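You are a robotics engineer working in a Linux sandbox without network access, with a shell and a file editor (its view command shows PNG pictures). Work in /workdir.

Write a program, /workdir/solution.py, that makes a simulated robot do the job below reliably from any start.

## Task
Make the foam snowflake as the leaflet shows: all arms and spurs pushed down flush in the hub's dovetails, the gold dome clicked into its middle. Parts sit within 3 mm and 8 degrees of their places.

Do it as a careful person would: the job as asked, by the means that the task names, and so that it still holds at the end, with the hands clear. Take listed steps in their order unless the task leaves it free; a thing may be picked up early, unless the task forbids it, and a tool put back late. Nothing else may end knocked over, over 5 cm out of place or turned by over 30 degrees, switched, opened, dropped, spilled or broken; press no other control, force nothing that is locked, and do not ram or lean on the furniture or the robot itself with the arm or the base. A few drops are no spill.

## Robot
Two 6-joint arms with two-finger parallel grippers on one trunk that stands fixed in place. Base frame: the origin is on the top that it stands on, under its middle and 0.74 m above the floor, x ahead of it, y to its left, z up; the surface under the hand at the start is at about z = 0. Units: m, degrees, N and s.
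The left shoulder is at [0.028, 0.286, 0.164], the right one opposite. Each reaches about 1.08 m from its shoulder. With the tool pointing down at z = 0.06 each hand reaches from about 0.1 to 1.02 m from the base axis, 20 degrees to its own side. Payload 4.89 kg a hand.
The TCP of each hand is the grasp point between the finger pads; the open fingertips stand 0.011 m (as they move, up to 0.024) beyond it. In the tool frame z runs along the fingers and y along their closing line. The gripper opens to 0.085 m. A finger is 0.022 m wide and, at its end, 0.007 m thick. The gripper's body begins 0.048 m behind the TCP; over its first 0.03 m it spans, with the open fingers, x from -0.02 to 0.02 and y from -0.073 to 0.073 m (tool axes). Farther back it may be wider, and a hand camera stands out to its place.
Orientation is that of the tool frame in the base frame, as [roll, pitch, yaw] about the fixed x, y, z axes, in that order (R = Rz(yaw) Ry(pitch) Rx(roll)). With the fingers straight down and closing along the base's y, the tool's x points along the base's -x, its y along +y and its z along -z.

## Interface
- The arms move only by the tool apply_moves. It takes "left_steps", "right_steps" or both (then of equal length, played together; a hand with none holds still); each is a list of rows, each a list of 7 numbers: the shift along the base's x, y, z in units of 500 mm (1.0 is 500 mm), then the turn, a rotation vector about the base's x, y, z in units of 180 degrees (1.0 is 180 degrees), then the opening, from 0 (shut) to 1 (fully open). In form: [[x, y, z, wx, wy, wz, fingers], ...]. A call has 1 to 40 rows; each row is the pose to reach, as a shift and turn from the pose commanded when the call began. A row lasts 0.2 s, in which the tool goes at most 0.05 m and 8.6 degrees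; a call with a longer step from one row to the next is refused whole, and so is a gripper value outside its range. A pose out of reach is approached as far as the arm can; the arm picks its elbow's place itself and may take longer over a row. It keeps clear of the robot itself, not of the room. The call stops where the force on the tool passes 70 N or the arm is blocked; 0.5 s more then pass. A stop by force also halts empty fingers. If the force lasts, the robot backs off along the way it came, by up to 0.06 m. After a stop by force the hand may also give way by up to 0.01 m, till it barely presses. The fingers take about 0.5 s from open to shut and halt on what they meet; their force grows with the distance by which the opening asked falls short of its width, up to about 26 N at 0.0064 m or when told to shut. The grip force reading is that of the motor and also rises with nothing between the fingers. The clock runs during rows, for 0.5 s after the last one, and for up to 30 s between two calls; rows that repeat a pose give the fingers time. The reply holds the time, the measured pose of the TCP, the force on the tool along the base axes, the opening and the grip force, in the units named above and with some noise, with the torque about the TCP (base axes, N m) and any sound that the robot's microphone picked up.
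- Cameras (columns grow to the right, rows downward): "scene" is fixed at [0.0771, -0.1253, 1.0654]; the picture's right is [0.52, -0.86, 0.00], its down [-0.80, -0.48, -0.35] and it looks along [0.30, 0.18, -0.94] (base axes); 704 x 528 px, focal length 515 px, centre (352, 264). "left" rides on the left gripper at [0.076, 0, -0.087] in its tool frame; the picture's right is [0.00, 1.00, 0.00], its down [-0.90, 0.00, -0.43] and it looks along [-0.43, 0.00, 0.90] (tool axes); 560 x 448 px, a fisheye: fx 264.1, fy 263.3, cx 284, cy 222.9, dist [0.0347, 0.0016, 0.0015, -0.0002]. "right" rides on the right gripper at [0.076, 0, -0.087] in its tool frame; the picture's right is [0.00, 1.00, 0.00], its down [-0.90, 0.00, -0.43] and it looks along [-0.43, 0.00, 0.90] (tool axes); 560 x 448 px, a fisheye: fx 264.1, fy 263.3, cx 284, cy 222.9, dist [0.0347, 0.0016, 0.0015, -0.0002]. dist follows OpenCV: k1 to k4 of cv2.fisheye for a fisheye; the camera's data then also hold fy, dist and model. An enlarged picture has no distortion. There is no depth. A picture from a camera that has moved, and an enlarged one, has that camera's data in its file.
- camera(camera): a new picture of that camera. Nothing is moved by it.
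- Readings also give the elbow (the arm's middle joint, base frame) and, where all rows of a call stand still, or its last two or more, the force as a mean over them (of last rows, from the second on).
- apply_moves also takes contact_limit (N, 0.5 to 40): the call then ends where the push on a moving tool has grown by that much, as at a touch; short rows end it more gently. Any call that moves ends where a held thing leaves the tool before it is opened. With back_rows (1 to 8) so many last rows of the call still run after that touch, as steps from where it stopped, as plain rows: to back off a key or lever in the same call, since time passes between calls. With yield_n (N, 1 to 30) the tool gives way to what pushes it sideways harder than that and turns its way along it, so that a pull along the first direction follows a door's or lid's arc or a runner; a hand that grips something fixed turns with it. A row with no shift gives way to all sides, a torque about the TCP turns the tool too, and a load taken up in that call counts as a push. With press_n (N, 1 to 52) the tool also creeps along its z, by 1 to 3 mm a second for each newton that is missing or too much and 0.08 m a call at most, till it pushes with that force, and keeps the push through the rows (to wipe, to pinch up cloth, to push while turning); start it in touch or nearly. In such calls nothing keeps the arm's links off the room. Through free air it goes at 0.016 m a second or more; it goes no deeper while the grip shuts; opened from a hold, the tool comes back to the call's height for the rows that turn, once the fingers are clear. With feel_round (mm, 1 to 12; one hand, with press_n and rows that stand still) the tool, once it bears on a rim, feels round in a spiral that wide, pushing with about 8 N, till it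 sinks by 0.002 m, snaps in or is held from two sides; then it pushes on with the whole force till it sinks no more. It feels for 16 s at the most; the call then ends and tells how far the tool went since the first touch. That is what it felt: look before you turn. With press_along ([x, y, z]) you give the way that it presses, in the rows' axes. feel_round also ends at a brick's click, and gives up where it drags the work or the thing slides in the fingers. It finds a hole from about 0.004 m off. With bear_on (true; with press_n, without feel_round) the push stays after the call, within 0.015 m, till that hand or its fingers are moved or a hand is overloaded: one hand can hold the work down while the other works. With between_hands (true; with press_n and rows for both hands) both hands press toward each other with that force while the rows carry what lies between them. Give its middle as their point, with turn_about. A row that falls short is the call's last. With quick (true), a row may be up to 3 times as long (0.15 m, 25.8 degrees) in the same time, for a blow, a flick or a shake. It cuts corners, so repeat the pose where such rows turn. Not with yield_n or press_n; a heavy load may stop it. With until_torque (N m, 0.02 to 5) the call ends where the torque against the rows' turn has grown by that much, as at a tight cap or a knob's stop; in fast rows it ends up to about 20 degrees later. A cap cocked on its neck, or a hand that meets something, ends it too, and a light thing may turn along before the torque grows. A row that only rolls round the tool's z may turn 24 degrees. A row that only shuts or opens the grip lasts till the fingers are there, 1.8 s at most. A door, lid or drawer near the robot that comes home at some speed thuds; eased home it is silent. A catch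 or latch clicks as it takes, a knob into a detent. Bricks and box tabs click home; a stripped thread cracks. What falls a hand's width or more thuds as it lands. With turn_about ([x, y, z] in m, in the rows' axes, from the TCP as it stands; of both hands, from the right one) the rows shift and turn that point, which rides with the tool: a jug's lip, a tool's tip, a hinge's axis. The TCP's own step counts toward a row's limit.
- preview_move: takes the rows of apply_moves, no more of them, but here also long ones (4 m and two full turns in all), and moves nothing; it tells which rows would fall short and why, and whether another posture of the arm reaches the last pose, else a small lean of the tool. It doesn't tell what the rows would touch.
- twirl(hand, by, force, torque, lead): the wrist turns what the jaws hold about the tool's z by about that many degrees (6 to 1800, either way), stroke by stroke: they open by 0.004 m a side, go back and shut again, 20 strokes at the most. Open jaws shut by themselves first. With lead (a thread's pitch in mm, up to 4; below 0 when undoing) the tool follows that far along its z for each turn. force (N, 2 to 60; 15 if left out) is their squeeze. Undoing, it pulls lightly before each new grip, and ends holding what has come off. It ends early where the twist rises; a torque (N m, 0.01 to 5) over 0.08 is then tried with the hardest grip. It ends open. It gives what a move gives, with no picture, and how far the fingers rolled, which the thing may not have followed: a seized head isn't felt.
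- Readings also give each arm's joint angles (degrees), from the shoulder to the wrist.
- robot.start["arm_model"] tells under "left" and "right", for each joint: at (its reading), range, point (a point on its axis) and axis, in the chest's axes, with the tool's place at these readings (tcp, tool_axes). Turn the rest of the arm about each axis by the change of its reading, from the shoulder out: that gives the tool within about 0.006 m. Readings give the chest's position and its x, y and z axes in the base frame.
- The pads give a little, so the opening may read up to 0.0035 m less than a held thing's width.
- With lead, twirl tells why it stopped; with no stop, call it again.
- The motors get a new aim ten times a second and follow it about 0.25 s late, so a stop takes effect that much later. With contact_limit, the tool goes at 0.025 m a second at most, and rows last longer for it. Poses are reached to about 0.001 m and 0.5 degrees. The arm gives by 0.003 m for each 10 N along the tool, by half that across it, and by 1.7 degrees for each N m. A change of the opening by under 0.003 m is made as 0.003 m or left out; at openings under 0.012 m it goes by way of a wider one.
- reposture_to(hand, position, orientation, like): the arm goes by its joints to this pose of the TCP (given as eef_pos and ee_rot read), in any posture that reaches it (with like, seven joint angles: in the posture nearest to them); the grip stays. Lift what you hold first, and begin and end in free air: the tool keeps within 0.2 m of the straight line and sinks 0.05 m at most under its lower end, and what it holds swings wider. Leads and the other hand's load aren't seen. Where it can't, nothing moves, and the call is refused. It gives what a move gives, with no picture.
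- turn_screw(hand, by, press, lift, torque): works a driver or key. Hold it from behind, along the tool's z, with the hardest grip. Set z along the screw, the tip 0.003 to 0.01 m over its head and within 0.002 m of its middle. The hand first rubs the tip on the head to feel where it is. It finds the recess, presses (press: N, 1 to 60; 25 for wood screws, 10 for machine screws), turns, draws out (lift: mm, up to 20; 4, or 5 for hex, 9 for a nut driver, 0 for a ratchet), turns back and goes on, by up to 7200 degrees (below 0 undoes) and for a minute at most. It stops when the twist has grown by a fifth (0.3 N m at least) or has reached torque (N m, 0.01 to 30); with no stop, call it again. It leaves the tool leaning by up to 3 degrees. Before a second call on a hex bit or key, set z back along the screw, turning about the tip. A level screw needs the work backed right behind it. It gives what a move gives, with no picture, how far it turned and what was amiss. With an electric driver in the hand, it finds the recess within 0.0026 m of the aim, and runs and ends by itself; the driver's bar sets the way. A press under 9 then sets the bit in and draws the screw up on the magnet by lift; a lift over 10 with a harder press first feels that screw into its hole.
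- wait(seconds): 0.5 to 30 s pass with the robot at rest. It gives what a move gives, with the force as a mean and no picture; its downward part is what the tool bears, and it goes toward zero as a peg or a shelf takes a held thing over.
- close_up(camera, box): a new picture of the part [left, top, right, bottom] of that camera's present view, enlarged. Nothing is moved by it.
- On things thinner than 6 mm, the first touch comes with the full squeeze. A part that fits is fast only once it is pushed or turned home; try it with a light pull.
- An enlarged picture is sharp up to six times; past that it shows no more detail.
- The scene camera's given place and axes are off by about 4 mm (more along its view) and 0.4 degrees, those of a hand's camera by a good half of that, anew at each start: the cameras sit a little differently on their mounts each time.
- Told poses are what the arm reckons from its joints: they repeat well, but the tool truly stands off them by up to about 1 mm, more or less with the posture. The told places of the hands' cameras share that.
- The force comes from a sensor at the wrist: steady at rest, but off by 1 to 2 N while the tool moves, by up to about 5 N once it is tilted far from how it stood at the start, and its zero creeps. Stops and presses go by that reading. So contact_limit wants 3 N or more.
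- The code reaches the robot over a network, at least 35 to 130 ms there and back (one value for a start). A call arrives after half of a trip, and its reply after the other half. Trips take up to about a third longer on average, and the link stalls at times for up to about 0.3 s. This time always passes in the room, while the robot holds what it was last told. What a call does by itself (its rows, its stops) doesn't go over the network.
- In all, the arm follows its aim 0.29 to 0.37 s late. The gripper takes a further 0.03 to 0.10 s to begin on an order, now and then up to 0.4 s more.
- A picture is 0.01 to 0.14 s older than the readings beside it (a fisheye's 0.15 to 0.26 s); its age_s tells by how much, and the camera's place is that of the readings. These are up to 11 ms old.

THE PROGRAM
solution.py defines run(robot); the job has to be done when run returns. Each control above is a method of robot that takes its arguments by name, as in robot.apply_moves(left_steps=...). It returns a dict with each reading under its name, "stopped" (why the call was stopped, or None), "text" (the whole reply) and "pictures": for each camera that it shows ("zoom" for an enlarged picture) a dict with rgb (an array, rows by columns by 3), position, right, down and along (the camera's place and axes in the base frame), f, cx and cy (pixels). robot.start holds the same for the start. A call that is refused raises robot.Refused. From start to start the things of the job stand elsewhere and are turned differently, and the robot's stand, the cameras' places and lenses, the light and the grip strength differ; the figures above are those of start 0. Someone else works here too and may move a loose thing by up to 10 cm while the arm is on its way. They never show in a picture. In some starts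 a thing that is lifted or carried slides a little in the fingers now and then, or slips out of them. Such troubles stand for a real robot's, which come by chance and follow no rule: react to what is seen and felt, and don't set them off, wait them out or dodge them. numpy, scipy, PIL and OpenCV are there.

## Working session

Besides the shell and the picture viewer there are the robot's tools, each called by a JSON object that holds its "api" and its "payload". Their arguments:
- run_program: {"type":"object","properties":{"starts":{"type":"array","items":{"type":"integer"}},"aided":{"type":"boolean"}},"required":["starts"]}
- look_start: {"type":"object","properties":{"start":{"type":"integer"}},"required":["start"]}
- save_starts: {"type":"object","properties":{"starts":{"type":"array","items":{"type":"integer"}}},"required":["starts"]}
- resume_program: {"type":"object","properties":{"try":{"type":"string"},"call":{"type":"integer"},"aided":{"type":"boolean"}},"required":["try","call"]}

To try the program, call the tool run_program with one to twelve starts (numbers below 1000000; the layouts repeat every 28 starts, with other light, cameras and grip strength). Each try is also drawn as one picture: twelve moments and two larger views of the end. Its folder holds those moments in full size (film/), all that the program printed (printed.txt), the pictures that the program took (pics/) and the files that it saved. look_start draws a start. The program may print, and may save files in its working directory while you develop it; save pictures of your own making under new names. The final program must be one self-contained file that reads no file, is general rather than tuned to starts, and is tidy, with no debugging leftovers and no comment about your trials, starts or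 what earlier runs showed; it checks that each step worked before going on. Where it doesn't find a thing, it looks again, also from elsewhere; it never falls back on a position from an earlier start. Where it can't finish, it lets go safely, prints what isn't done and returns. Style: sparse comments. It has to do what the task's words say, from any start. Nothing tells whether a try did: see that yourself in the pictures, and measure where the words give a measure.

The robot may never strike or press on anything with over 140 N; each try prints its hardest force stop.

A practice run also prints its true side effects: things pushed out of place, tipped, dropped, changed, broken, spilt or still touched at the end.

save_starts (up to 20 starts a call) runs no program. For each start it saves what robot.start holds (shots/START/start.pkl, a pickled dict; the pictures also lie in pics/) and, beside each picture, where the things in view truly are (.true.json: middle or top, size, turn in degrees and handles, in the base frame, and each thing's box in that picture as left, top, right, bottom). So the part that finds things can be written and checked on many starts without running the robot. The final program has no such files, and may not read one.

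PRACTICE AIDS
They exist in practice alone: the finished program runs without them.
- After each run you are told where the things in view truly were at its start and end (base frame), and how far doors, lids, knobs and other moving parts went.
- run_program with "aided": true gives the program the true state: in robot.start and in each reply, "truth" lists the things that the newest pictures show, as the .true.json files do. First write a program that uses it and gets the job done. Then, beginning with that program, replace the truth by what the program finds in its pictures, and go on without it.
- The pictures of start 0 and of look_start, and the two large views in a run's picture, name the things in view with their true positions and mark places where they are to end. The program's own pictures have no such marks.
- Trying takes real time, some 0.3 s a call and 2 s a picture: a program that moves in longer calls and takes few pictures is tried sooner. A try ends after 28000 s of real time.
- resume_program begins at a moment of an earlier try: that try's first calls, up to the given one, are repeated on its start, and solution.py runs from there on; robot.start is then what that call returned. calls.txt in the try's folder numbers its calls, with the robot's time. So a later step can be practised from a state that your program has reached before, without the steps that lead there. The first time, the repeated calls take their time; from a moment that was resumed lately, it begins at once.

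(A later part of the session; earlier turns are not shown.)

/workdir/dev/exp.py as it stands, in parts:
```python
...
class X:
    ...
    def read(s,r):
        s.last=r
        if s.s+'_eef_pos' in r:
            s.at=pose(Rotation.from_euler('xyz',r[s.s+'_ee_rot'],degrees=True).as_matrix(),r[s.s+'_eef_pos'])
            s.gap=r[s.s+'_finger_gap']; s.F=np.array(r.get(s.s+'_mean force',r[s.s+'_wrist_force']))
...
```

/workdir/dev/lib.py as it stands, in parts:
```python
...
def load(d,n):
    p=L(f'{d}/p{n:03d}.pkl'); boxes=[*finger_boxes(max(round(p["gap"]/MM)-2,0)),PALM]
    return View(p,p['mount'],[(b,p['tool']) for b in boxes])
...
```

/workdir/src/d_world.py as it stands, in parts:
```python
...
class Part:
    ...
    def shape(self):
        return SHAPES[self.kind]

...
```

{"api": "run_program", "payload": {"starts": [524,525,526,527,528,529,530,531], "aided": false}}

```text
start 524: the program ran to its end; ended at 563 s after 396 calls; force stops 0; side effects: none; picture: runs/045_start524/film.png
truly, at the start (base frame, m): snowflake arm middle [0.125, 0.008, 0.01], turned 42.0 degrees; snowflake spur middle [0.384, 0.119, 0.022], turned -134.0 degrees; snowflake arm middle [0.215, -0.339, 0.022], turned -17.0 degrees; snowflake spur middle [0.149, -0.244, 0.01], turned 55.0 degrees; snowflake arm middle [0.305, 0.366, 0.022], turned 98.0 degrees; snowflake spur middle [0.285, 0.109, 0.022], turned -16.0 degrees; snowflake arm middle [0.206, -0.132, 0.022], turned 52.0 degrees; snowflake spur middle [0.324, -0.221, 0.022], turned -142.0 degrees; snowflake arm middle [0.236, 0.205, 0.022], turned -57.0 degrees; snowflake spur middle [0.228, 0.039, 0.022], turned -94.0 degrees; snowflake arm middle [0.363, -0.349, 0.022], turned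 -33.0 degrees; snowflake spur middle [0.422, 0.029, 0.022], turned 116.0 degrees; centre dome middle [0.461, -0.22, 0.029], turned -90.0 degrees; snowflake leaflet middle [0.586, -0.02, 0.145], turned -90.0 degrees; snowflake hub middle [0.327, -0.02, 0.022], turned -90.0 degrees; snowflake kit board middle [0.429, -0.02, 0.012], turned -90.0 degrees
truly, at the end (base frame, m): snowflake arm middle [0.247, -0.066, 0.022], turned -150.0 degrees; snowflake spur middle [0.257, -0.02, 0.022], turned 180.0 degrees; snowflake arm middle [0.407, -0.066, 0.022], turned -30.0 degrees; snowflake spur middle [0.361, 0.04, 0.022], turned 60.0 degrees; snowflake arm middle [0.327, 0.072, 0.022], turned 90.0 degrees; snowflake spur middle [0.396, -0.02, 0.022], turned 0.0 degrees; snowflake arm middle [0.247, 0.026, 0.022], turned 150.0 degrees; snowflake spur middle [0.293, -0.08, 0.022], turned -120.0 degrees; snowflake arm middle [0.327, -0.112, 0.022], turned -90.0 degrees; snowflake spur middle [0.362, -0.08, 0.022], turned -60.0 degrees; snowflake arm middle [0.407, 0.026, 0.022], turned 30.0 degrees; snowflake spur middle [0.292, 0.04, 0.022], turned 120.0 degrees; centre dome middle [0.327, -0.02, 0.038], turned -60.0 degrees
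The snowflake is complete.

start 525: the program ran to its end; ended at 570 s after 400 calls; force stops 0; side effects: none; picture: runs/045_start525/film.png
truly, at the start (base frame, m): snowflake arm middle [0.288, 0.323, 0.022], turned 79.0 degrees; snowflake spur middle [0.208, 0.343, 0.019], turned 28.0 degrees; snowflake arm middle [0.183, -0.087, 0.017], turned -10.0 degrees; snowflake spur middle [0.388, -0.107, 0.022], turned -162.0 degrees; snowflake arm middle [0.498, 0.287, 0.022], turned -38.0 degrees; snowflake spur middle [0.255, 0.004, 0.022], turned -73.0 degrees; snowflake arm middle [0.293, -0.319, 0.022], turned -129.0 degrees; snowflake spur middle [0.469, -0.116, 0.022], turned 115.0 degrees; snowflake arm middle [0.193, 0.226, 0.015], turned -93.0 degrees; snowflake spur middle [0.326, 0.246, 0.022], turned 176.0 degrees; snowflake arm middle [0.411, -0.251, 0.022], turned -123.0 degrees; snowflake spur middle [0.191, -0.243, 0.008], turned -113.0 degrees; centre dome middle [0.511, -0.22, 0.029], turned -90.0 degrees; snowflake leaflet middle [0.636, -0.02, 0.145], turned -90.0 degrees; snowflake kit board middle [0.479, -0.02, 0.012], turned -90.0 degrees; snowflake hub middle [0.377, -0.02, 0.022], turned -90.0 degrees
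truly, at the end (base frame, m): snowflake arm middle [0.457, 0.026, 0.022], turned 30.0 degrees; snowflake spur middle [0.412, -0.08, 0.022], turned -60.0 degrees; snowflake arm middle [0.298, 0.026, 0.022], turned 150.0 degrees; snowflake spur middle [0.308, -0.02, 0.022], turned -180.0 degrees; snowflake arm middle [0.297, -0.066, 0.022], turned -150.0 degrees; snowflake spur middle [0.342, -0.08, 0.022], turned -120.0 degrees; snowflake arm middle [0.457, -0.066, 0.022], turned -30.0 degrees; snowflake spur middle [0.342, 0.04, 0.022], turned 120.0 degrees; snowflake arm middle [0.377, 0.073, 0.022], turned 90.0 degrees; snowflake spur middle [0.412, 0.04, 0.022], turned 59.0 degrees; snowflake arm middle [0.377, -0.112, 0.022], turned -90.0 degrees; snowflake spur middle [0.447, -0.02, 0.022], turned 0.0 degrees; centre dome middle [0.377, -0.02, 0.038], turned -60.0 degrees
The snowflake is complete.

start 526: the program ran to its end; ended at 530 s after 367 calls; force stops 0; side effects: none; picture: runs/045_start526/film.png
truly, at the start (base frame, m): snowflake arm middle [0.474, 0.342, 0.022], turned -127.0 degrees; snowflake spur middle [0.427, 0.115, 0.022], turned 119.0 degrees; snowflake arm middle [0.318, -0.328, 0.022], turned -163.0 degrees; snowflake spur middle [0.247, 0.01, 0.022], turned 105.0 degrees; snowflake arm middle [0.367, 0.281, 0.022], turned 85.0 degrees; snowflake spur middle [0.235, 0.094, 0.022], turned 122.0 degrees; snowflake arm middle [0.429, -0.136, 0.022], turned 28.0 degrees; snowflake spur middle [0.301, -0.198, 0.022], turned 112.0 degrees; snowflake arm middle [0.495, 0.021, 0.022], turned -88.0 degrees; snowflake spur middle [0.241, -0.115, 0.022], turned -105.0 degrees; snowflake arm middle [0.174, -0.283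, 0.01], turned 85.0 degrees; snowflake spur middle [0.309, -0.116, 0.022], turned 59.0 degrees; centre dome middle [0.511, -0.22, 0.029], turned -90.0 degrees; snowflake leaflet middle [0.636, -0.02, 0.145], turned -90.0 degrees; snowflake kit board middle [0.479, -0.02, 0.012], turned -90.0 degrees; snowflake hub middle [0.377, -0.02, 0.022], turned -90.0 degrees
truly, at the end (base frame, m): snowflake arm middle [0.457, -0.066, 0.022], turned -30.0 degrees; snowflake spur middle [0.412, -0.08, 0.022], turned -60.0 degrees; snowflake arm middle [0.377, -0.112, 0.022], turned -90.0 degrees; snowflake spur middle [0.446, -0.02, 0.022], turned 0.0 degrees; snowflake arm middle [0.457, 0.026, 0.022], turned 30.0 degrees; snowflake spur middle [0.308, -0.02, 0.022], turned -180.0 degrees; snowflake arm middle [0.297, 0.026, 0.022], turned 150.0 degrees; snowflake spur middle [0.343, 0.04, 0.022], turned 119.0 degrees; snowflake arm middle [0.298, -0.066, 0.022], turned -150.0 degrees; snowflake spur middle [0.342, -0.08, 0.022], turned -120.0 degrees; snowflake arm middle [0.377, 0.073, 0.022], turned 90.0 degrees; snowflake spur middle [0.412, 0.04, 0.022], turned 60.0 degrees; centre dome middle [0.377, -0.02, 0.038], turned -60.0 degrees
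The snowflake is complete.

start 527: the program ran to its end; ended at 586 s after 405 calls; force stops 0; side effects: none; picture: runs/045_start527/film.png
truly, at the start (base frame, m): snowflake arm middle [0.199, 0.113, 0.022], turned -6.0 degrees; snowflake spur middle [0.197, -0.01, 0.022], turned -115.0 degrees; snowflake arm middle [0.258, -0.332, 0.022], turned 180.0 degrees; snowflake spur middle [0.324, 0.088, 0.022], turned -101.0 degrees; snowflake arm middle [0.391, 0.193, 0.022], turned -37.0 degrees; snowflake spur middle [0.359, 0.384, 0.022], turned 98.0 degrees; snowflake arm middle [0.194, -0.114, 0.022], turned -137.0 degrees; snowflake spur middle [0.367, -0.142, 0.022], turned 19.0 degrees; snowflake arm middle [0.462, 0.313, 0.022], turned -176.0 degrees; snowflake spur middle [0.209, 0.357, 0.022], turned 129.0 degrees; snowflake arm middle [0.437, -0.375, 0.022], turned -100.0 degrees; snowflake spur middle [0.311, -0.255, 0.022], turned -23.0 degrees; centre dome middle [0.49, -0.278, 0.028], turned 78.0 degrees; snowflake leaflet middle [0.586, -0.02, 0.145], turned -90.0 degrees; snowflake kit board middle [0.429, -0.02, 0.012], turned -90.0 degrees; snowflake hub middle [0.327, -0.02, 0.022], turned -90.0 degrees
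truly, at the end (base frame, m): snowflake arm middle [0.408, -0.066, 0.022], turned -30.0 degrees; snowflake spur middle [0.361, -0.08, 0.022], turned -60.0 degrees; snowflake arm middle [0.247, 0.026, 0.022], turned 150.0 degrees; snowflake spur middle [0.293, -0.08, 0.022], turned -120.0 degrees; snowflake arm middle [0.328, -0.113, 0.022], turned -89.0 degrees; snowflake spur middle [0.293, 0.04, 0.022], turned 120.0 degrees; snowflake arm middle [0.247, -0.066, 0.022], turned -150.0 degrees; snowflake spur middle [0.362, 0.04, 0.022], turned 59.0 degrees; snowflake arm middle [0.327, 0.072, 0.022], turned 90.0 degrees; snowflake spur middle [0.258, -0.02, 0.022], turned 180.0 degrees; snowflake arm middle [0.408, 0.027, 0.022], turned 30.0 degrees; snowflake spur middle [0.397, -0.02, 0.022], turned 0.0 degrees; centre dome middle [0.327, -0.02, 0.038], turned 108.0 degrees
The snowflake is complete.

start 528: the program ran to its end; ended at 539 s after 381 calls; force stops 0; side effects: none; picture: runs/045_start528/film.png
truly, at the start (base frame, m): snowflake arm middle [0.24, 0.098, 0.022], turned 153.0 degrees; snowflake spur middle [0.178, -0.111, 0.01], turned -80.0 degrees; snowflake arm middle [0.261, -0.319, 0.022], turned -176.0 degrees; snowflake spur middle [0.27, -0.153, 0.022], turned 124.0 degrees; snowflake arm middle [0.374, 0.143, 0.022], turned -60.0 degrees; snowflake spur middle [0.171, 0.207, 0.01], turned 105.0 degrees; snowflake arm middle [0.361, -0.321, 0.022], turned -95.0 degrees; snowflake spur middle [0.403, -0.172, 0.022], turned 48.0 degrees; snowflake arm middle [0.453, 0.271, 0.022], turned -108.0 degrees; snowflake spur middle [0.292, 0.221, 0.022], turned -119.0 degrees; snowflake arm middle [0.471, -0.284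, 0.022], turned 180.0 degrees; snowflake spur middle [0.499, -0.067, 0.022], turned 150.0 degrees; centre dome middle [0.511, -0.22, 0.029], turned -90.0 degrees; snowflake leaflet middle [0.636, -0.02, 0.145], turned -90.0 degrees; snowflake kit board middle [0.479, -0.02, 0.012], turned -90.0 degrees; snowflake hub middle [0.377, -0.02, 0.022], turned -90.0 degrees
truly, at the end (base frame, m): snowflake arm middle [0.377, 0.073, 0.022], turned 90.0 degrees; snowflake spur middle [0.343, -0.08, 0.022], turned -119.0 degrees; snowflake arm middle [0.458, 0.027, 0.022], turned 30.0 degrees; snowflake spur middle [0.342, 0.04, 0.022], turned 120.0 degrees; snowflake arm middle [0.297, -0.066, 0.022], turned -150.0 degrees; snowflake spur middle [0.446, -0.02, 0.022], turned 0.0 degrees; snowflake arm middle [0.297, 0.026, 0.022], turned 150.0 degrees; snowflake spur middle [0.412, 0.04, 0.022], turned 60.0 degrees; snowflake arm middle [0.377, -0.114, 0.022], turned -90.0 degrees; snowflake spur middle [0.412, -0.08, 0.022], turned -59.0 degrees; snowflake arm middle [0.457, -0.067, 0.022], turned -30.0 degrees; snowflake spur middle [0.307, -0.02, 0.022], turned 180.0 degrees; centre dome middle [0.377, -0.02, 0.038], turned -89.0 degrees
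The snowflake is complete.

start 529: the program ran to its end; ended at 676 s after 436 calls; force stops 0; side effects: none; picture: runs/045_start529/film.png
truly, at the start (base frame, m): snowflake arm middle [0.24, 0.401, 0.022], turned 91.0 degrees; snowflake spur middle [0.176, 0.407, 0.022], turned 96.0 degrees; snowflake arm middle [0.204, -0.212, 0.022], turned 3.0 degrees; snowflake spur middle [0.128, -0.062, 0.01], turned 121.0 degrees; snowflake arm middle [0.36, 0.471, 0.022], turned 74.0 degrees; snowflake spur middle [0.15, 0.251, 0.01], turned -119.0 degrees; snowflake arm middle [0.199, 0.085, 0.022], turned -169.0 degrees; snowflake spur middle [0.433, 0.128, 0.022], turned -59.0 degrees; snowflake arm middle [0.418, 0.259, 0.022], turned -15.0 degrees; snowflake spur middle [0.245, 0.253, 0.022], turned 33.0 degrees; snowflake arm middle [0.442, -0.214, 0.022], turned -151.0 degrees; snowflake spur middle [0.322, -0.183, 0.022], turned -152.0 degrees; centre dome middle [0.483, -0.124, 0.028], turned 88.0 degrees; snowflake leaflet middle [0.586, 0.13, 0.145], turned -90.0 degrees; snowflake hub middle [0.327, 0.13, 0.022], turned -90.0 degrees; snowflake kit board middle [0.429, 0.13, 0.012], turned -90.0 degrees
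truly, at the end (base frame, m): snowflake arm middle [0.248, 0.084, 0.022], turned -150.0 degrees; snowflake spur middle [0.258, 0.13, 0.022], turned -180.0 degrees; snowflake arm middle [0.327, 0.222, 0.022], turned 90.0 degrees; snowflake spur middle [0.293, 0.19, 0.022], turned 120.0 degrees; snowflake arm middle [0.407, 0.176, 0.022], turned 30.0 degrees; snowflake spur middle [0.362, 0.19, 0.022], turned 60.0 degrees; snowflake arm middle [0.247, 0.176, 0.022], turned 150.0 degrees; snowflake spur middle [0.293, 0.07, 0.022], turned -120.0 degrees; snowflake arm middle [0.407, 0.084, 0.022], turned -30.0 degrees; snowflake spur middle [0.396, 0.13, 0.022], turned 0.0 degrees; snowflake arm middle [0.327, 0.038, 0.022], turned -90.0 degrees; snowflake spur middle [0.362, 0.071, 0.022], turned -60.0 degrees; centre dome middle [0.327, 0.13, 0.038], turned 118.0 degrees
The snowflake is complete.

start 530: the program ran to its end; ended at 657 s after 447 calls; force stops 0; side effects: none; picture: runs/045_start530/film.png
truly, at the start (base frame, m): snowflake arm middle [0.276, 0.264, 0.022], turned -79.0 degrees; snowflake spur middle [0.33, 0.08, 0.022], turned 4.0 degrees; snowflake arm middle [0.3, -0.349, 0.022], turned -157.0 degrees; snowflake spur middle [0.201, -0.205, 0.017], turned -1.0 degrees; snowflake arm middle [0.367, 0.281, 0.022], turned 85.0 degrees; snowflake spur middle [0.177, 0.082, 0.01], turned -91.0 degrees; snowflake arm middle [0.189, -0.1, 0.017], turned 141.0 degrees; snowflake spur middle [0.395, -0.152, 0.022], turned 62.0 degrees; snowflake arm middle [0.454, 0.289, 0.022], turned 110.0 degrees; snowflake spur middle [0.47, -0.08, 0.022], turned 80.0 degrees; snowflake arm middle [0.447, -0.331, 0.022], turned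 96.0 degrees; snowflake spur middle [0.191, -0.273, 0.01], turned 71.0 degrees; centre dome middle [0.53, -0.344, 0.028], turned -178.0 degrees; snowflake leaflet middle [0.636, -0.02, 0.145], turned -90.0 degrees; snowflake kit board middle [0.479, -0.02, 0.012], turned -90.0 degrees; snowflake hub middle [0.377, -0.02, 0.022], turned -90.0 degrees
truly, at the end (base frame, m): snowflake arm middle [0.458, -0.066, 0.022], turned -30.0 degrees; snowflake spur middle [0.446, -0.02, 0.022], turned 0.0 degrees; snowflake arm middle [0.377, -0.112, 0.022], turned -90.0 degrees; snowflake spur middle [0.308, -0.02, 0.022], turned -180.0 degrees; snowflake arm middle [0.297, -0.066, 0.022], turned -150.0 degrees; snowflake spur middle [0.411, -0.079, 0.022], turned -60.0 degrees; snowflake arm middle [0.298, 0.027, 0.022], turned 150.0 degrees; snowflake spur middle [0.412, 0.04, 0.022], turned 59.0 degrees; snowflake arm middle [0.457, 0.026, 0.022], turned 30.0 degrees; snowflake spur middle [0.343, 0.04, 0.022], turned 120.0 degrees; snowflake arm middle [0.378, 0.073, 0.022], turned 90.0 degrees; snowflake spur middle [0.342, -0.079, 0.022], turned -120.0 degrees; centre dome middle [0.377, -0.019, 0.038], turned -148.0 degrees
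Looking again: the spur has not gone into the hub.
The snowflake is complete.

start 531: the program ran to its end; ended at 664 s after 487 calls; force stops 0; side effects: none; picture: runs/045_start531/film.png
truly, at the start (base frame, m): snowflake arm middle [0.308, 0.262, 0.022], turned 90.0 degrees; snowflake spur middle [0.472, 0.266, 0.022], turned -30.0 degrees; snowflake arm middle [0.323, -0.063, 0.022], turned 177.0 degrees; snowflake spur middle [0.202, -0.274, 0.011], turned -126.0 degrees; snowflake arm middle [0.367, 0.381, 0.022], turned 85.0 degrees; snowflake spur middle [0.178, 0.354, 0.01], turned 177.0 degrees; snowflake arm middle [0.351, -0.265, 0.022], turned -81.0 degrees; snowflake spur middle [0.223, 0.197, 0.022], turned -172.0 degrees; snowflake arm middle [0.452, 0.381, 0.022], turned 93.0 degrees; snowflake spur middle [0.292, 0.063, 0.022], turned -80.0 degrees; snowflake arm middle [0.181, -0.141, 0.01], turned -60.0 degrees; snowflake spur middle [0.474, -0.309, 0.022], turned -180.0 degrees; centre dome middle [0.546, -0.231, 0.028], turned 75.0 degrees; snowflake leaflet middle [0.636, 0.08, 0.145], turned -90.0 degrees; snowflake kit board middle [0.479, 0.08, 0.012], turned -90.0 degrees; snowflake hub middle [0.377, 0.08, 0.022], turned -90.0 degrees
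truly, at the end (base frame, m): snowflake arm middle [0.298, 0.033, 0.022], turned -149.0 degrees; snowflake spur middle [0.446, 0.08, 0.022], turned 0.0 degrees; snowflake arm middle [0.298, 0.126, 0.022], turned 150.0 degrees; snowflake spur middle [0.343, 0.139, 0.022], turned 120.0 degrees; snowflake arm middle [0.457, 0.126, 0.022], turned 30.0 degrees; snowflake spur middle [0.412, 0.14, 0.022], turned 60.0 degrees; snowflake arm middle [0.458, 0.033, 0.022], turned -30.0 degrees; snowflake spur middle [0.308, 0.08, 0.022], turned 179.0 degrees; snowflake arm middle [0.377, 0.172, 0.022], turned 90.0 degrees; snowflake spur middle [0.412, 0.02, 0.022], turned -60.0 degrees; snowflake arm middle [0.377, -0.012, 0.022], turned -90.0 degrees; snowflake spur middle [0.343, 0.02, 0.022], turned -119.0 degrees; centre dome middle [0.377, 0.08, 0.038], turned 114.0 degrees
Looking again: the arm is not between the fingers.
Looking again: stopped in row 5 (right hand): the held thing left the tool; the commanded pose is now the measured one.
The snowflake is complete.
```

```bash
cd /workdir; grep -c "has not gone into" runs/0[2-4]*/printed.txt | grep -v ":0"; ls -d runs/0[2-4]* | wc -l; for r in 045_start530 045_start531; do echo $r; ls runs/$r/pics | grep -E "(left|right).png" | tr '\n' ' '; echo; done; grep -n "" runs/045_start531/calls.txt | grep -vE "apply_moves$|close_up$|camera$|preview_move$" | head
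```

```text
runs/023_start83/printed.txt:1
runs/032_start291/printed.txt:1
runs/043_start513/printed.txt:1
runs/045_start530/printed.txt:1
125
045_start530
000_left.png 000_right.png 006_right.png 011_right.png 026_left.png 035_left.png 057_left.png 063_left.png 069_right.png 268_right.png 277_right.png 452_right.png 479_right.png 
045_start531
000_left.png 000_right.png 006_right.png 011_right.png 027_left.png 037_left.png 053_left.png 056_left.png 064_right.png 075_right.png 078_right.png 344_left.png 357_left.png 363_left.png 366_left.png 371_right.png 466_right.png 482_right.png 485_right.png 488_right.png 518_right.png 
1:1 1.1 s wait
```

View /workdir/runs/045_start531/film.png

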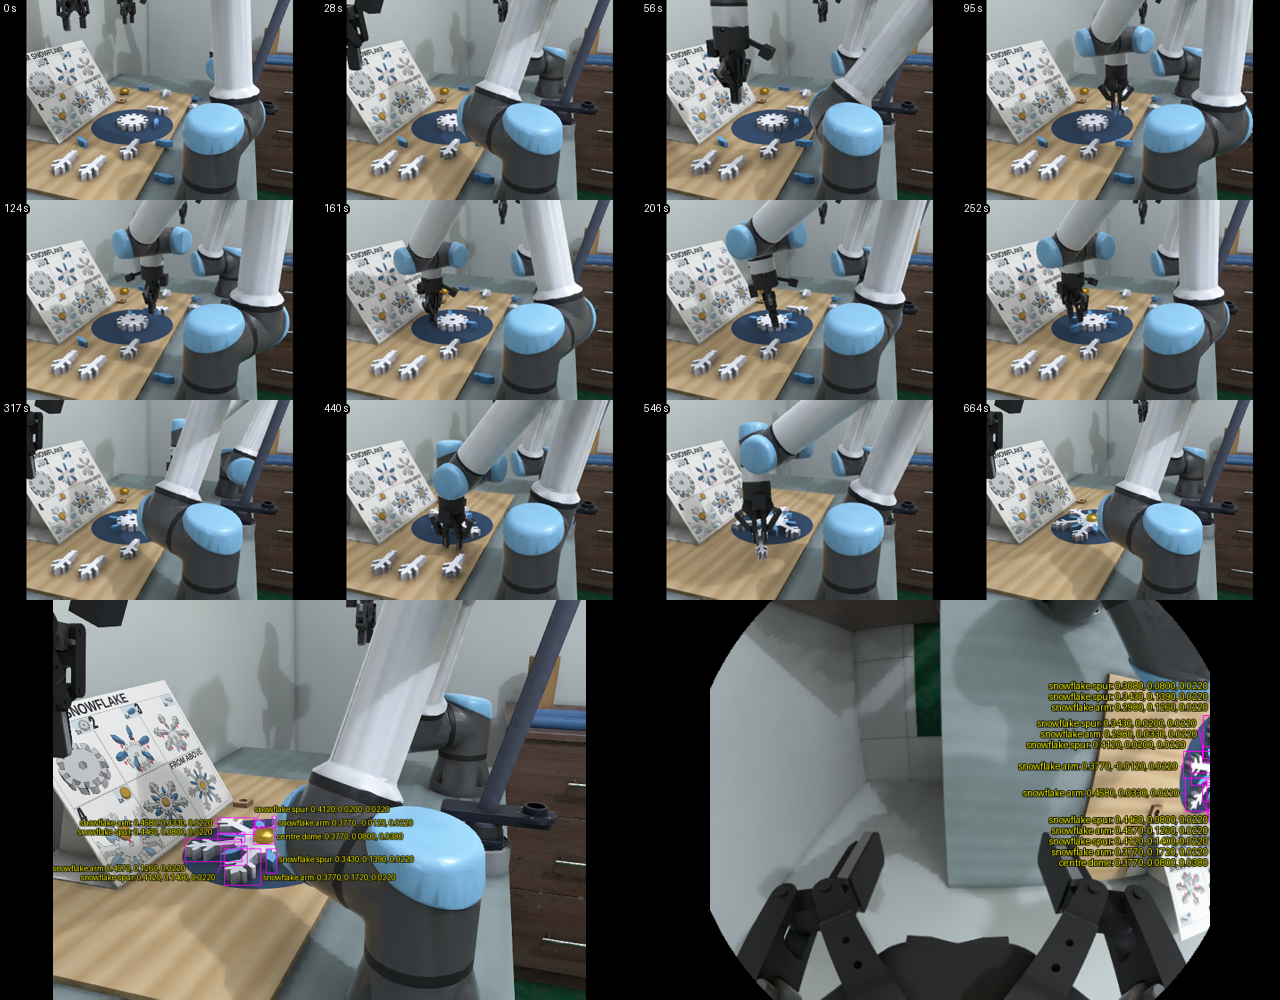

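```bash
cd /workdir; ls runs/045_start530/pics | grep png | sed -n '/^23/,/^27/p' | tr '\n' ' '; echo; ls runs/045_start530/pics | grep png | sed -n '/^42/,/^46/p' | tr '\n' ' '; echo; ls runs/045_start531/pics | grep png | sed -n '/^44/,/^49/p' | tr '\n' ' '; cat > dev/sheet.py <<'E'
import cv2,numpy as np,sys
ims=[]
for a in sys.argv[1:]:
    im=cv2.imread('runs/%s/pics/%s.png'%tuple(a.split(':'))); s=460/max(im.shape[:2]); im=cv2.resize(im,None,fx=s,fy=s); o=np.zeros((460,460,3),np.uint8); o[:im.shape[0],:im.shape[1]]=im
    cv2.putText(o,a[-14:],(5,20),0,.7,(0,255,255),2); ims.append(o)
while len(ims)%3: ims.append(ims[0]*0)
cv2.imwrite('pics/sheet.png',np.vstack([np.hstack(ims[i:i+3]) for i in range(0,len(ims),3)]))
E
```

```text
421_zoom.png 426_zoom.png 429_zoom.png 437_zoom.png 439_zoom.png 442_zoom.png 447_zoom.png 451_zoom.png 452_right.png 453_zoom.png 461_zoom.png 
442_zoom.png 444_zoom.png 447_zoom.png 451_zoom.png 455_zoom.png 466_right.png 467_zoom.png 468_zoom.png 469_zoom.png 470_zoom.png 471_zoom.png 472_zoom.png 473_zoom.png 474_zoom.png 475_zoom.png 476_zoom.png 477_zoom.png 478_zoom.png 479_zoom.png 482_right.png 485_right.png 488_right.png 489_zoom.png 492_zoom.png 
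```

```bash
cd /workdir; ls runs/045_start530/pics | grep png | awk -F_ '$1>225 && $1<280' | tr '\n' ' '; python dev/sheet.py 045_start531:455_zoom 045_start531:466_right 045_start531:488_right 045_start531:489_zoom 045_start531:344_left 045_start531:518_right
```

```text
229_zoom.png 243_zoom.png 252_zoom.png 254_zoom.png 257_zoom.png 268_right.png 269_zoom.png 270_zoom.png 271_zoom.png 272_zoom.png 273_zoom.png 274_zoom.png 277_right.png 278_zoom.png 279_zoom.png 
```

View /workdir/pics/sheet.png

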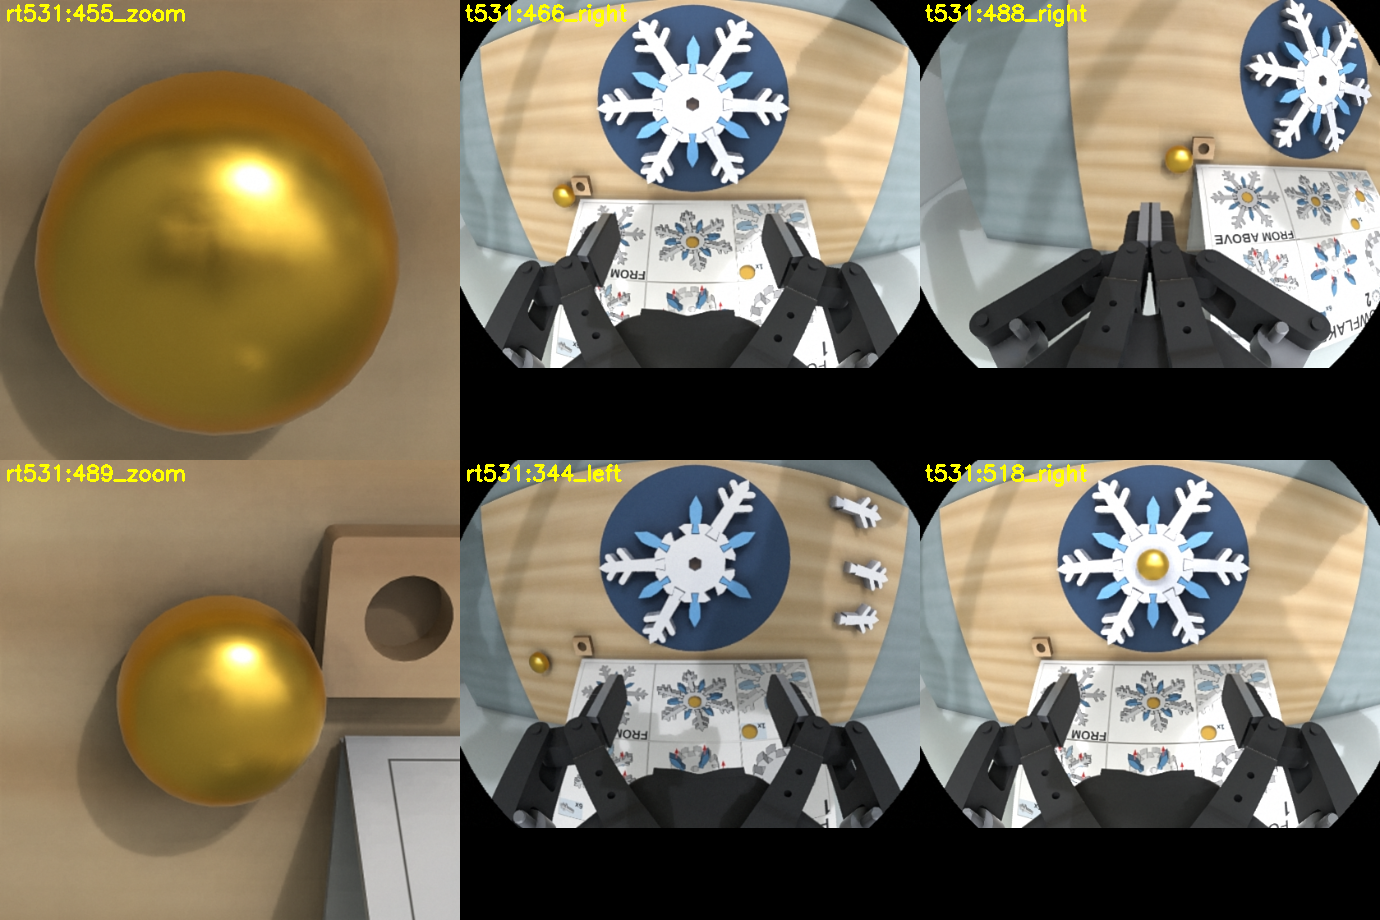

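```bash
cd /workdir; python dev/sheet.py 045_start530:243_zoom 045_start530:252_zoom 045_start530:254_zoom 045_start530:257_zoom 045_start530:268_right 045_start530:277_right; grep -n -B6 "has not gone into" runs/023_start83/log.txt | cut -c1-200
```

```text
157- 135    mv l [305.6  80.1  56.1] err [-0.45  0.02 -1.27  0.    0.02  0.24] F [-0.5  0.3  3.2] gap 9.7 
158- 136    mv l [306.1  79.5  54.3] err [ -1.35   0.52 -13.05  -0.1    0.12   0.24] F [-1.2  0.5  4.8] gap 9.7 stopped in row 4 (left hand): the force on the tool changed by as much as was asked; the
159- 136    pic 53 l (560, 560)
160- 136    load [-0.46  0.06  1.54] rpy [-0.02  0.12  0.32] TRUE [309.  79.  37.] yaw -180 tilt 1 seen-true [ 0.23  0.57 -0.85] 0.97
161- 136    hub [377.85  79.97  17.75] rpy [-0.14 -0.01 -0.04] TRUE [377.  80.  20.] yaw -90 tilt 0 seen-true [ 0.85 -0.03 -2.25] 0.76
162- 136    in [ 0.4   0.51 17.19] rpy [ 0.04  0.07 -0.04]
163: 136 SETBACK the spur has not gone into the hub
```

View /workdir/pics/sheet.png

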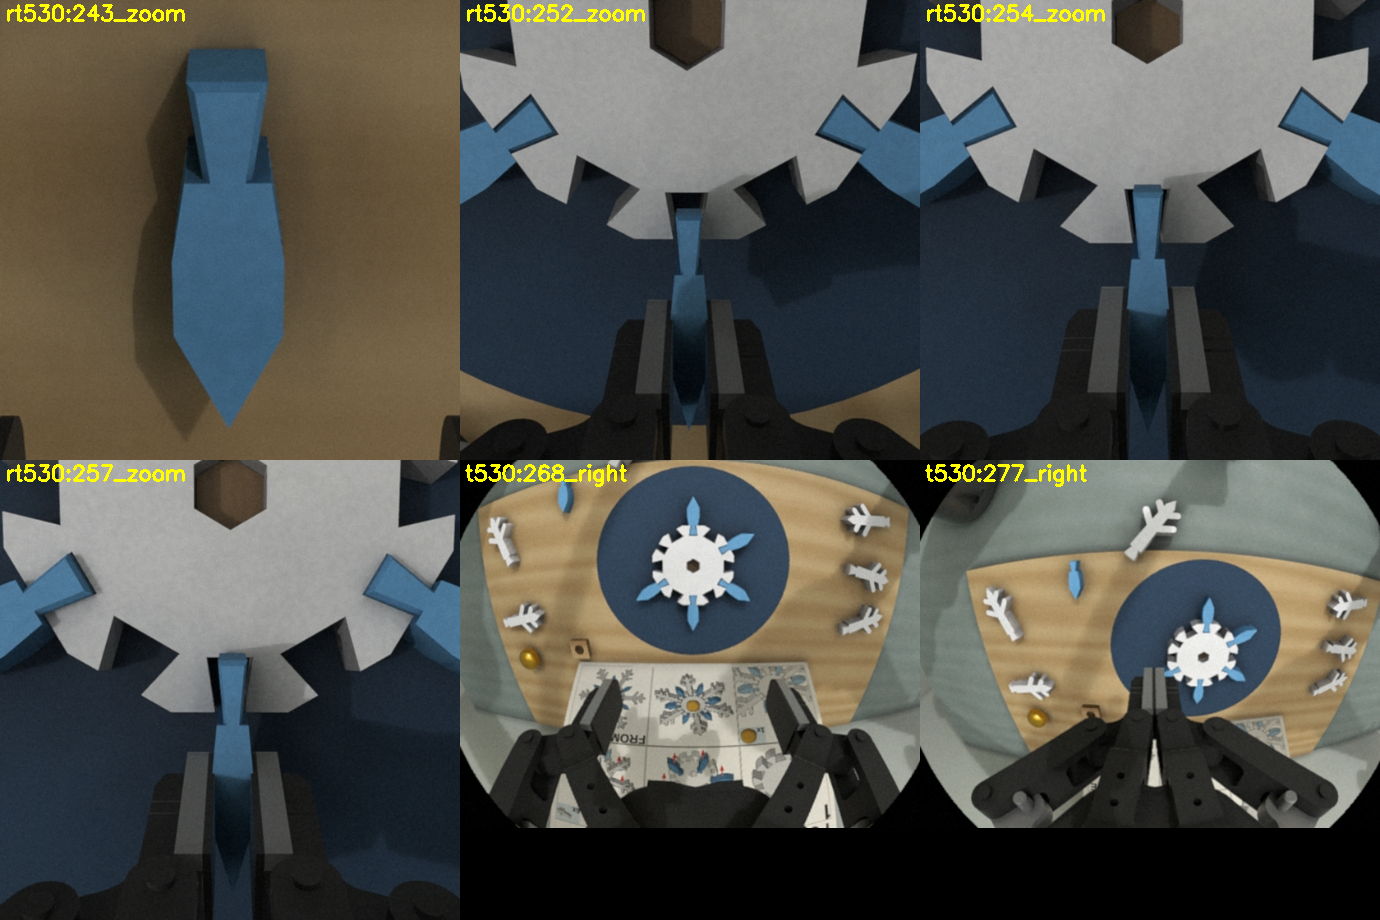

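```bash
cd /workdir; ls shots | head -3; ls shots/$(ls shots | head -1)/ shots/$(ls shots | head -1)/pics; python - <<'E'
import json,glob
f=sorted(glob.glob('/workdir/shots/*/pics/*scene.true.json'))[0]
d=json.load(open(f)); print(json.dumps(d)[:1800])
E
cat start0/pics/000_scene.json | cut -c1-1500
```

```text
0
1
10
shots/0/:
pics
start.pkl

shots/0/pics:
000_left.json
000_left.png
000_left.true.json
000_right.json
000_right.png
000_right.true.json
000_scene.json
000_scene.png
000_scene.true.json
{"time_s": 0.0, "things": [{"name": "snowflake arm", "centre": [0.284, 0.366, 0.022], "size": [0.1, 0.054, 0.02], "yaw": -162.0, "tilt": 0, "foot_top_z": [0.012, 0.032], "box": [193, 220, 220, 264]}, {"name": "snowflake spur", "centre": [0.186, 0.33, 0.01], "size": [0.054, 0.016, 0.02], "yaw": -30.0, "tilt": 0, "foot_top_z": [0.0, 0.02], "box": [182, 281, 208, 298]}, {"name": "snowflake arm", "centre": [0.252, -0.106, 0.022], "size": [0.1, 0.054, 0.02], "yaw": -88.0, "tilt": 0, "foot_top_z": [0.012, 0.032], "box": [364, 351, 411, 386]}, {"name": "snowflake spur", "centre": [0.474, -0.072, 0.022], "size": [0.054, 0.016, 0.02], "yaw": -8.0, "tilt": 0, "foot_top_z": [0.012, 0.032], "box": [416, 260, 434, 282]}, {"name": "snowflake arm", "centre": [0.211, 0.161, 0.019], "size": [0.1, 0.054, 0.02], "yaw": 83.0, "tilt": 24, "foot_top_z": [-0.004, 0.042], "box": [246, 300, 288, 337]}, {"name": "snowflake spur", "centre": [0.171, 0.061, 0.01], "size": [0.054, 0.016, 0.02], "yaw": -179.0, "tilt": 0, "foot_top_z": [0.0, 0.02], "box": [289, 347, 306, 373]}, {"name": "snowflake arm", "centre": [0.263, -0.297, 0.022], "size": [0.1, 0.054, 0.02], "yaw": 3.0, "tilt": 0, "foot_top_z": [0.012, 0.032], "box": [461, 391, 494, 441]}, {"name": "snowflake spur", "centre": [0.387, -0.114, 0.022],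 "size": [0.054, 0.016, 0.02], "yaw": -26.0, "tilt": 0, "foot_top_z": [0.012, 0.032], "box": [412, 306, 435, 324]}, {"name": "snowflake arm", "centre": [0.401, 0.304, 0.022], "size": [0.1, 0.054, 0.02], "yaw": 94.0, "tilt": 0, "foot_top_z": [0.012, 0.032], "box": [242, 199, 284, 229]}, {"name": "snowflake spur", "centre": [0.414, 0.127, 0.022], "size": [0.054, 0.016, 0.02], "yaw": 141.0, "tilt": 0, "foot_top_z": [0.012, 0.032], "box": [320, 241, 345, 254]}, {"name": "snowflake arm", "centre": [0.392, 
{"position": [0.0771, -0.1253, 1.0654], "right": [0.5161, -0.8565, 0.0], "down": [-0.8026, -0.4836, -0.3493], "along": [0.2991, 0.1802, -0.937], "f": 515.3, "cx": 352.0, "cy": 264.0, "age_s": 0.113}
```

View /workdir/start0/pics/000_scene.png

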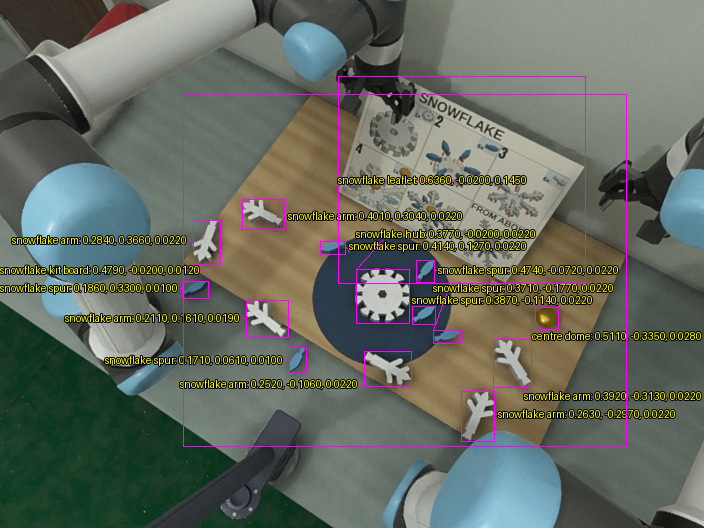

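```bash
cd /workdir; python - <<'E'
import re,glob,numpy as np
def nums(s): return [float(x) for x in re.findall(r'-?\d+\.?\d*(?:e-?\d+)?',s)]
rows={0:[],1:[]}
for f in glob.glob('runs/0[34]*/log.txt'):
    L=open(f).read().splitlines()
    for i,l in enumerate(L):
        w=l.split()
        if len(w)>2 and w[1]=='seat' and 'TRUE' in l and int(w[2])<12 and L[i-1].split()[1]=='hub':
            v=nums(l)
            if v[-1]>.7 and abs(v[4])<3: rows[int(w[2])%2].append(v[2:8])
for k,n in ((0,'spur'),(1,'arm')):
    a=np.array(rows[k]); print(n,len(a)); print(np.round(np.percentile(a,[0,1,10,50,90,99,100],axis=0),2))
E
```

```text
spur 248
[[-0.7  -0.52 -0.35 -1.51 -1.38 -1.15]
 [-0.61 -0.45 -0.19 -1.45 -0.9  -0.85]
 [-0.47 -0.32  0.22 -0.72  0.09 -0.38]
 [-0.35  0.02  0.74 -0.02  0.37 -0.01]
 [ 0.06  0.31  1.28  0.78  1.71  0.34]
 [ 0.27  0.47  1.68  1.77  3.38  0.99]
 [ 0.37  0.57  2.26  2.26  3.43  1.96]]
arm 234
[[-0.82 -0.48 -0.18 -0.19 -0.24 -0.77]
 [-0.75 -0.39 -0.11 -0.16 -0.18 -0.49]
 [-0.59 -0.3   0.02 -0.11  0.03 -0.25]
 [-0.19 -0.    0.31  0.    0.21 -0.01]
 [ 0.27  0.31  0.56  0.16  0.39  0.22]
 [ 0.7   0.39  0.77  0.23  0.59  0.62]
 [ 0.81  0.46  0.94  0.28  0.65  1.06]]
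```

```bash
cd /workdir; md5sum solution.py runs/043_start504/solution.py runs/045_start531/solution.py; cat runs/04[345]_*/printed.txt | sort | uniq -c; grep -lv "complete" runs/04[345]_*/printed.txt
```

```text
204b5d1a4f7a1cc147eeb11e106c67a5  solution.py
204b5d1a4f7a1cc147eeb11e106c67a5  runs/043_start504/solution.py
204b5d1a4f7a1cc147eeb11e106c67a5  runs/045_start531/solution.py
      1 Looking again: stopped in row 5 (right hand): the held thing left the tool; the commanded pose is now the measured one.
      1 Looking again: the arm is not between the fingers.
      2 Looking again: the spur has not gone into the hub.
      4 Looking again: the spur is not between the fingers.
     28 The snowflake is complete.
runs/043_start510/printed.txt
runs/043_start513/printed.txt
runs/044_start519/printed.txt
runs/044_start520/printed.txt
runs/045_start530/printed.txt
runs/045_start531/printed.txt
```

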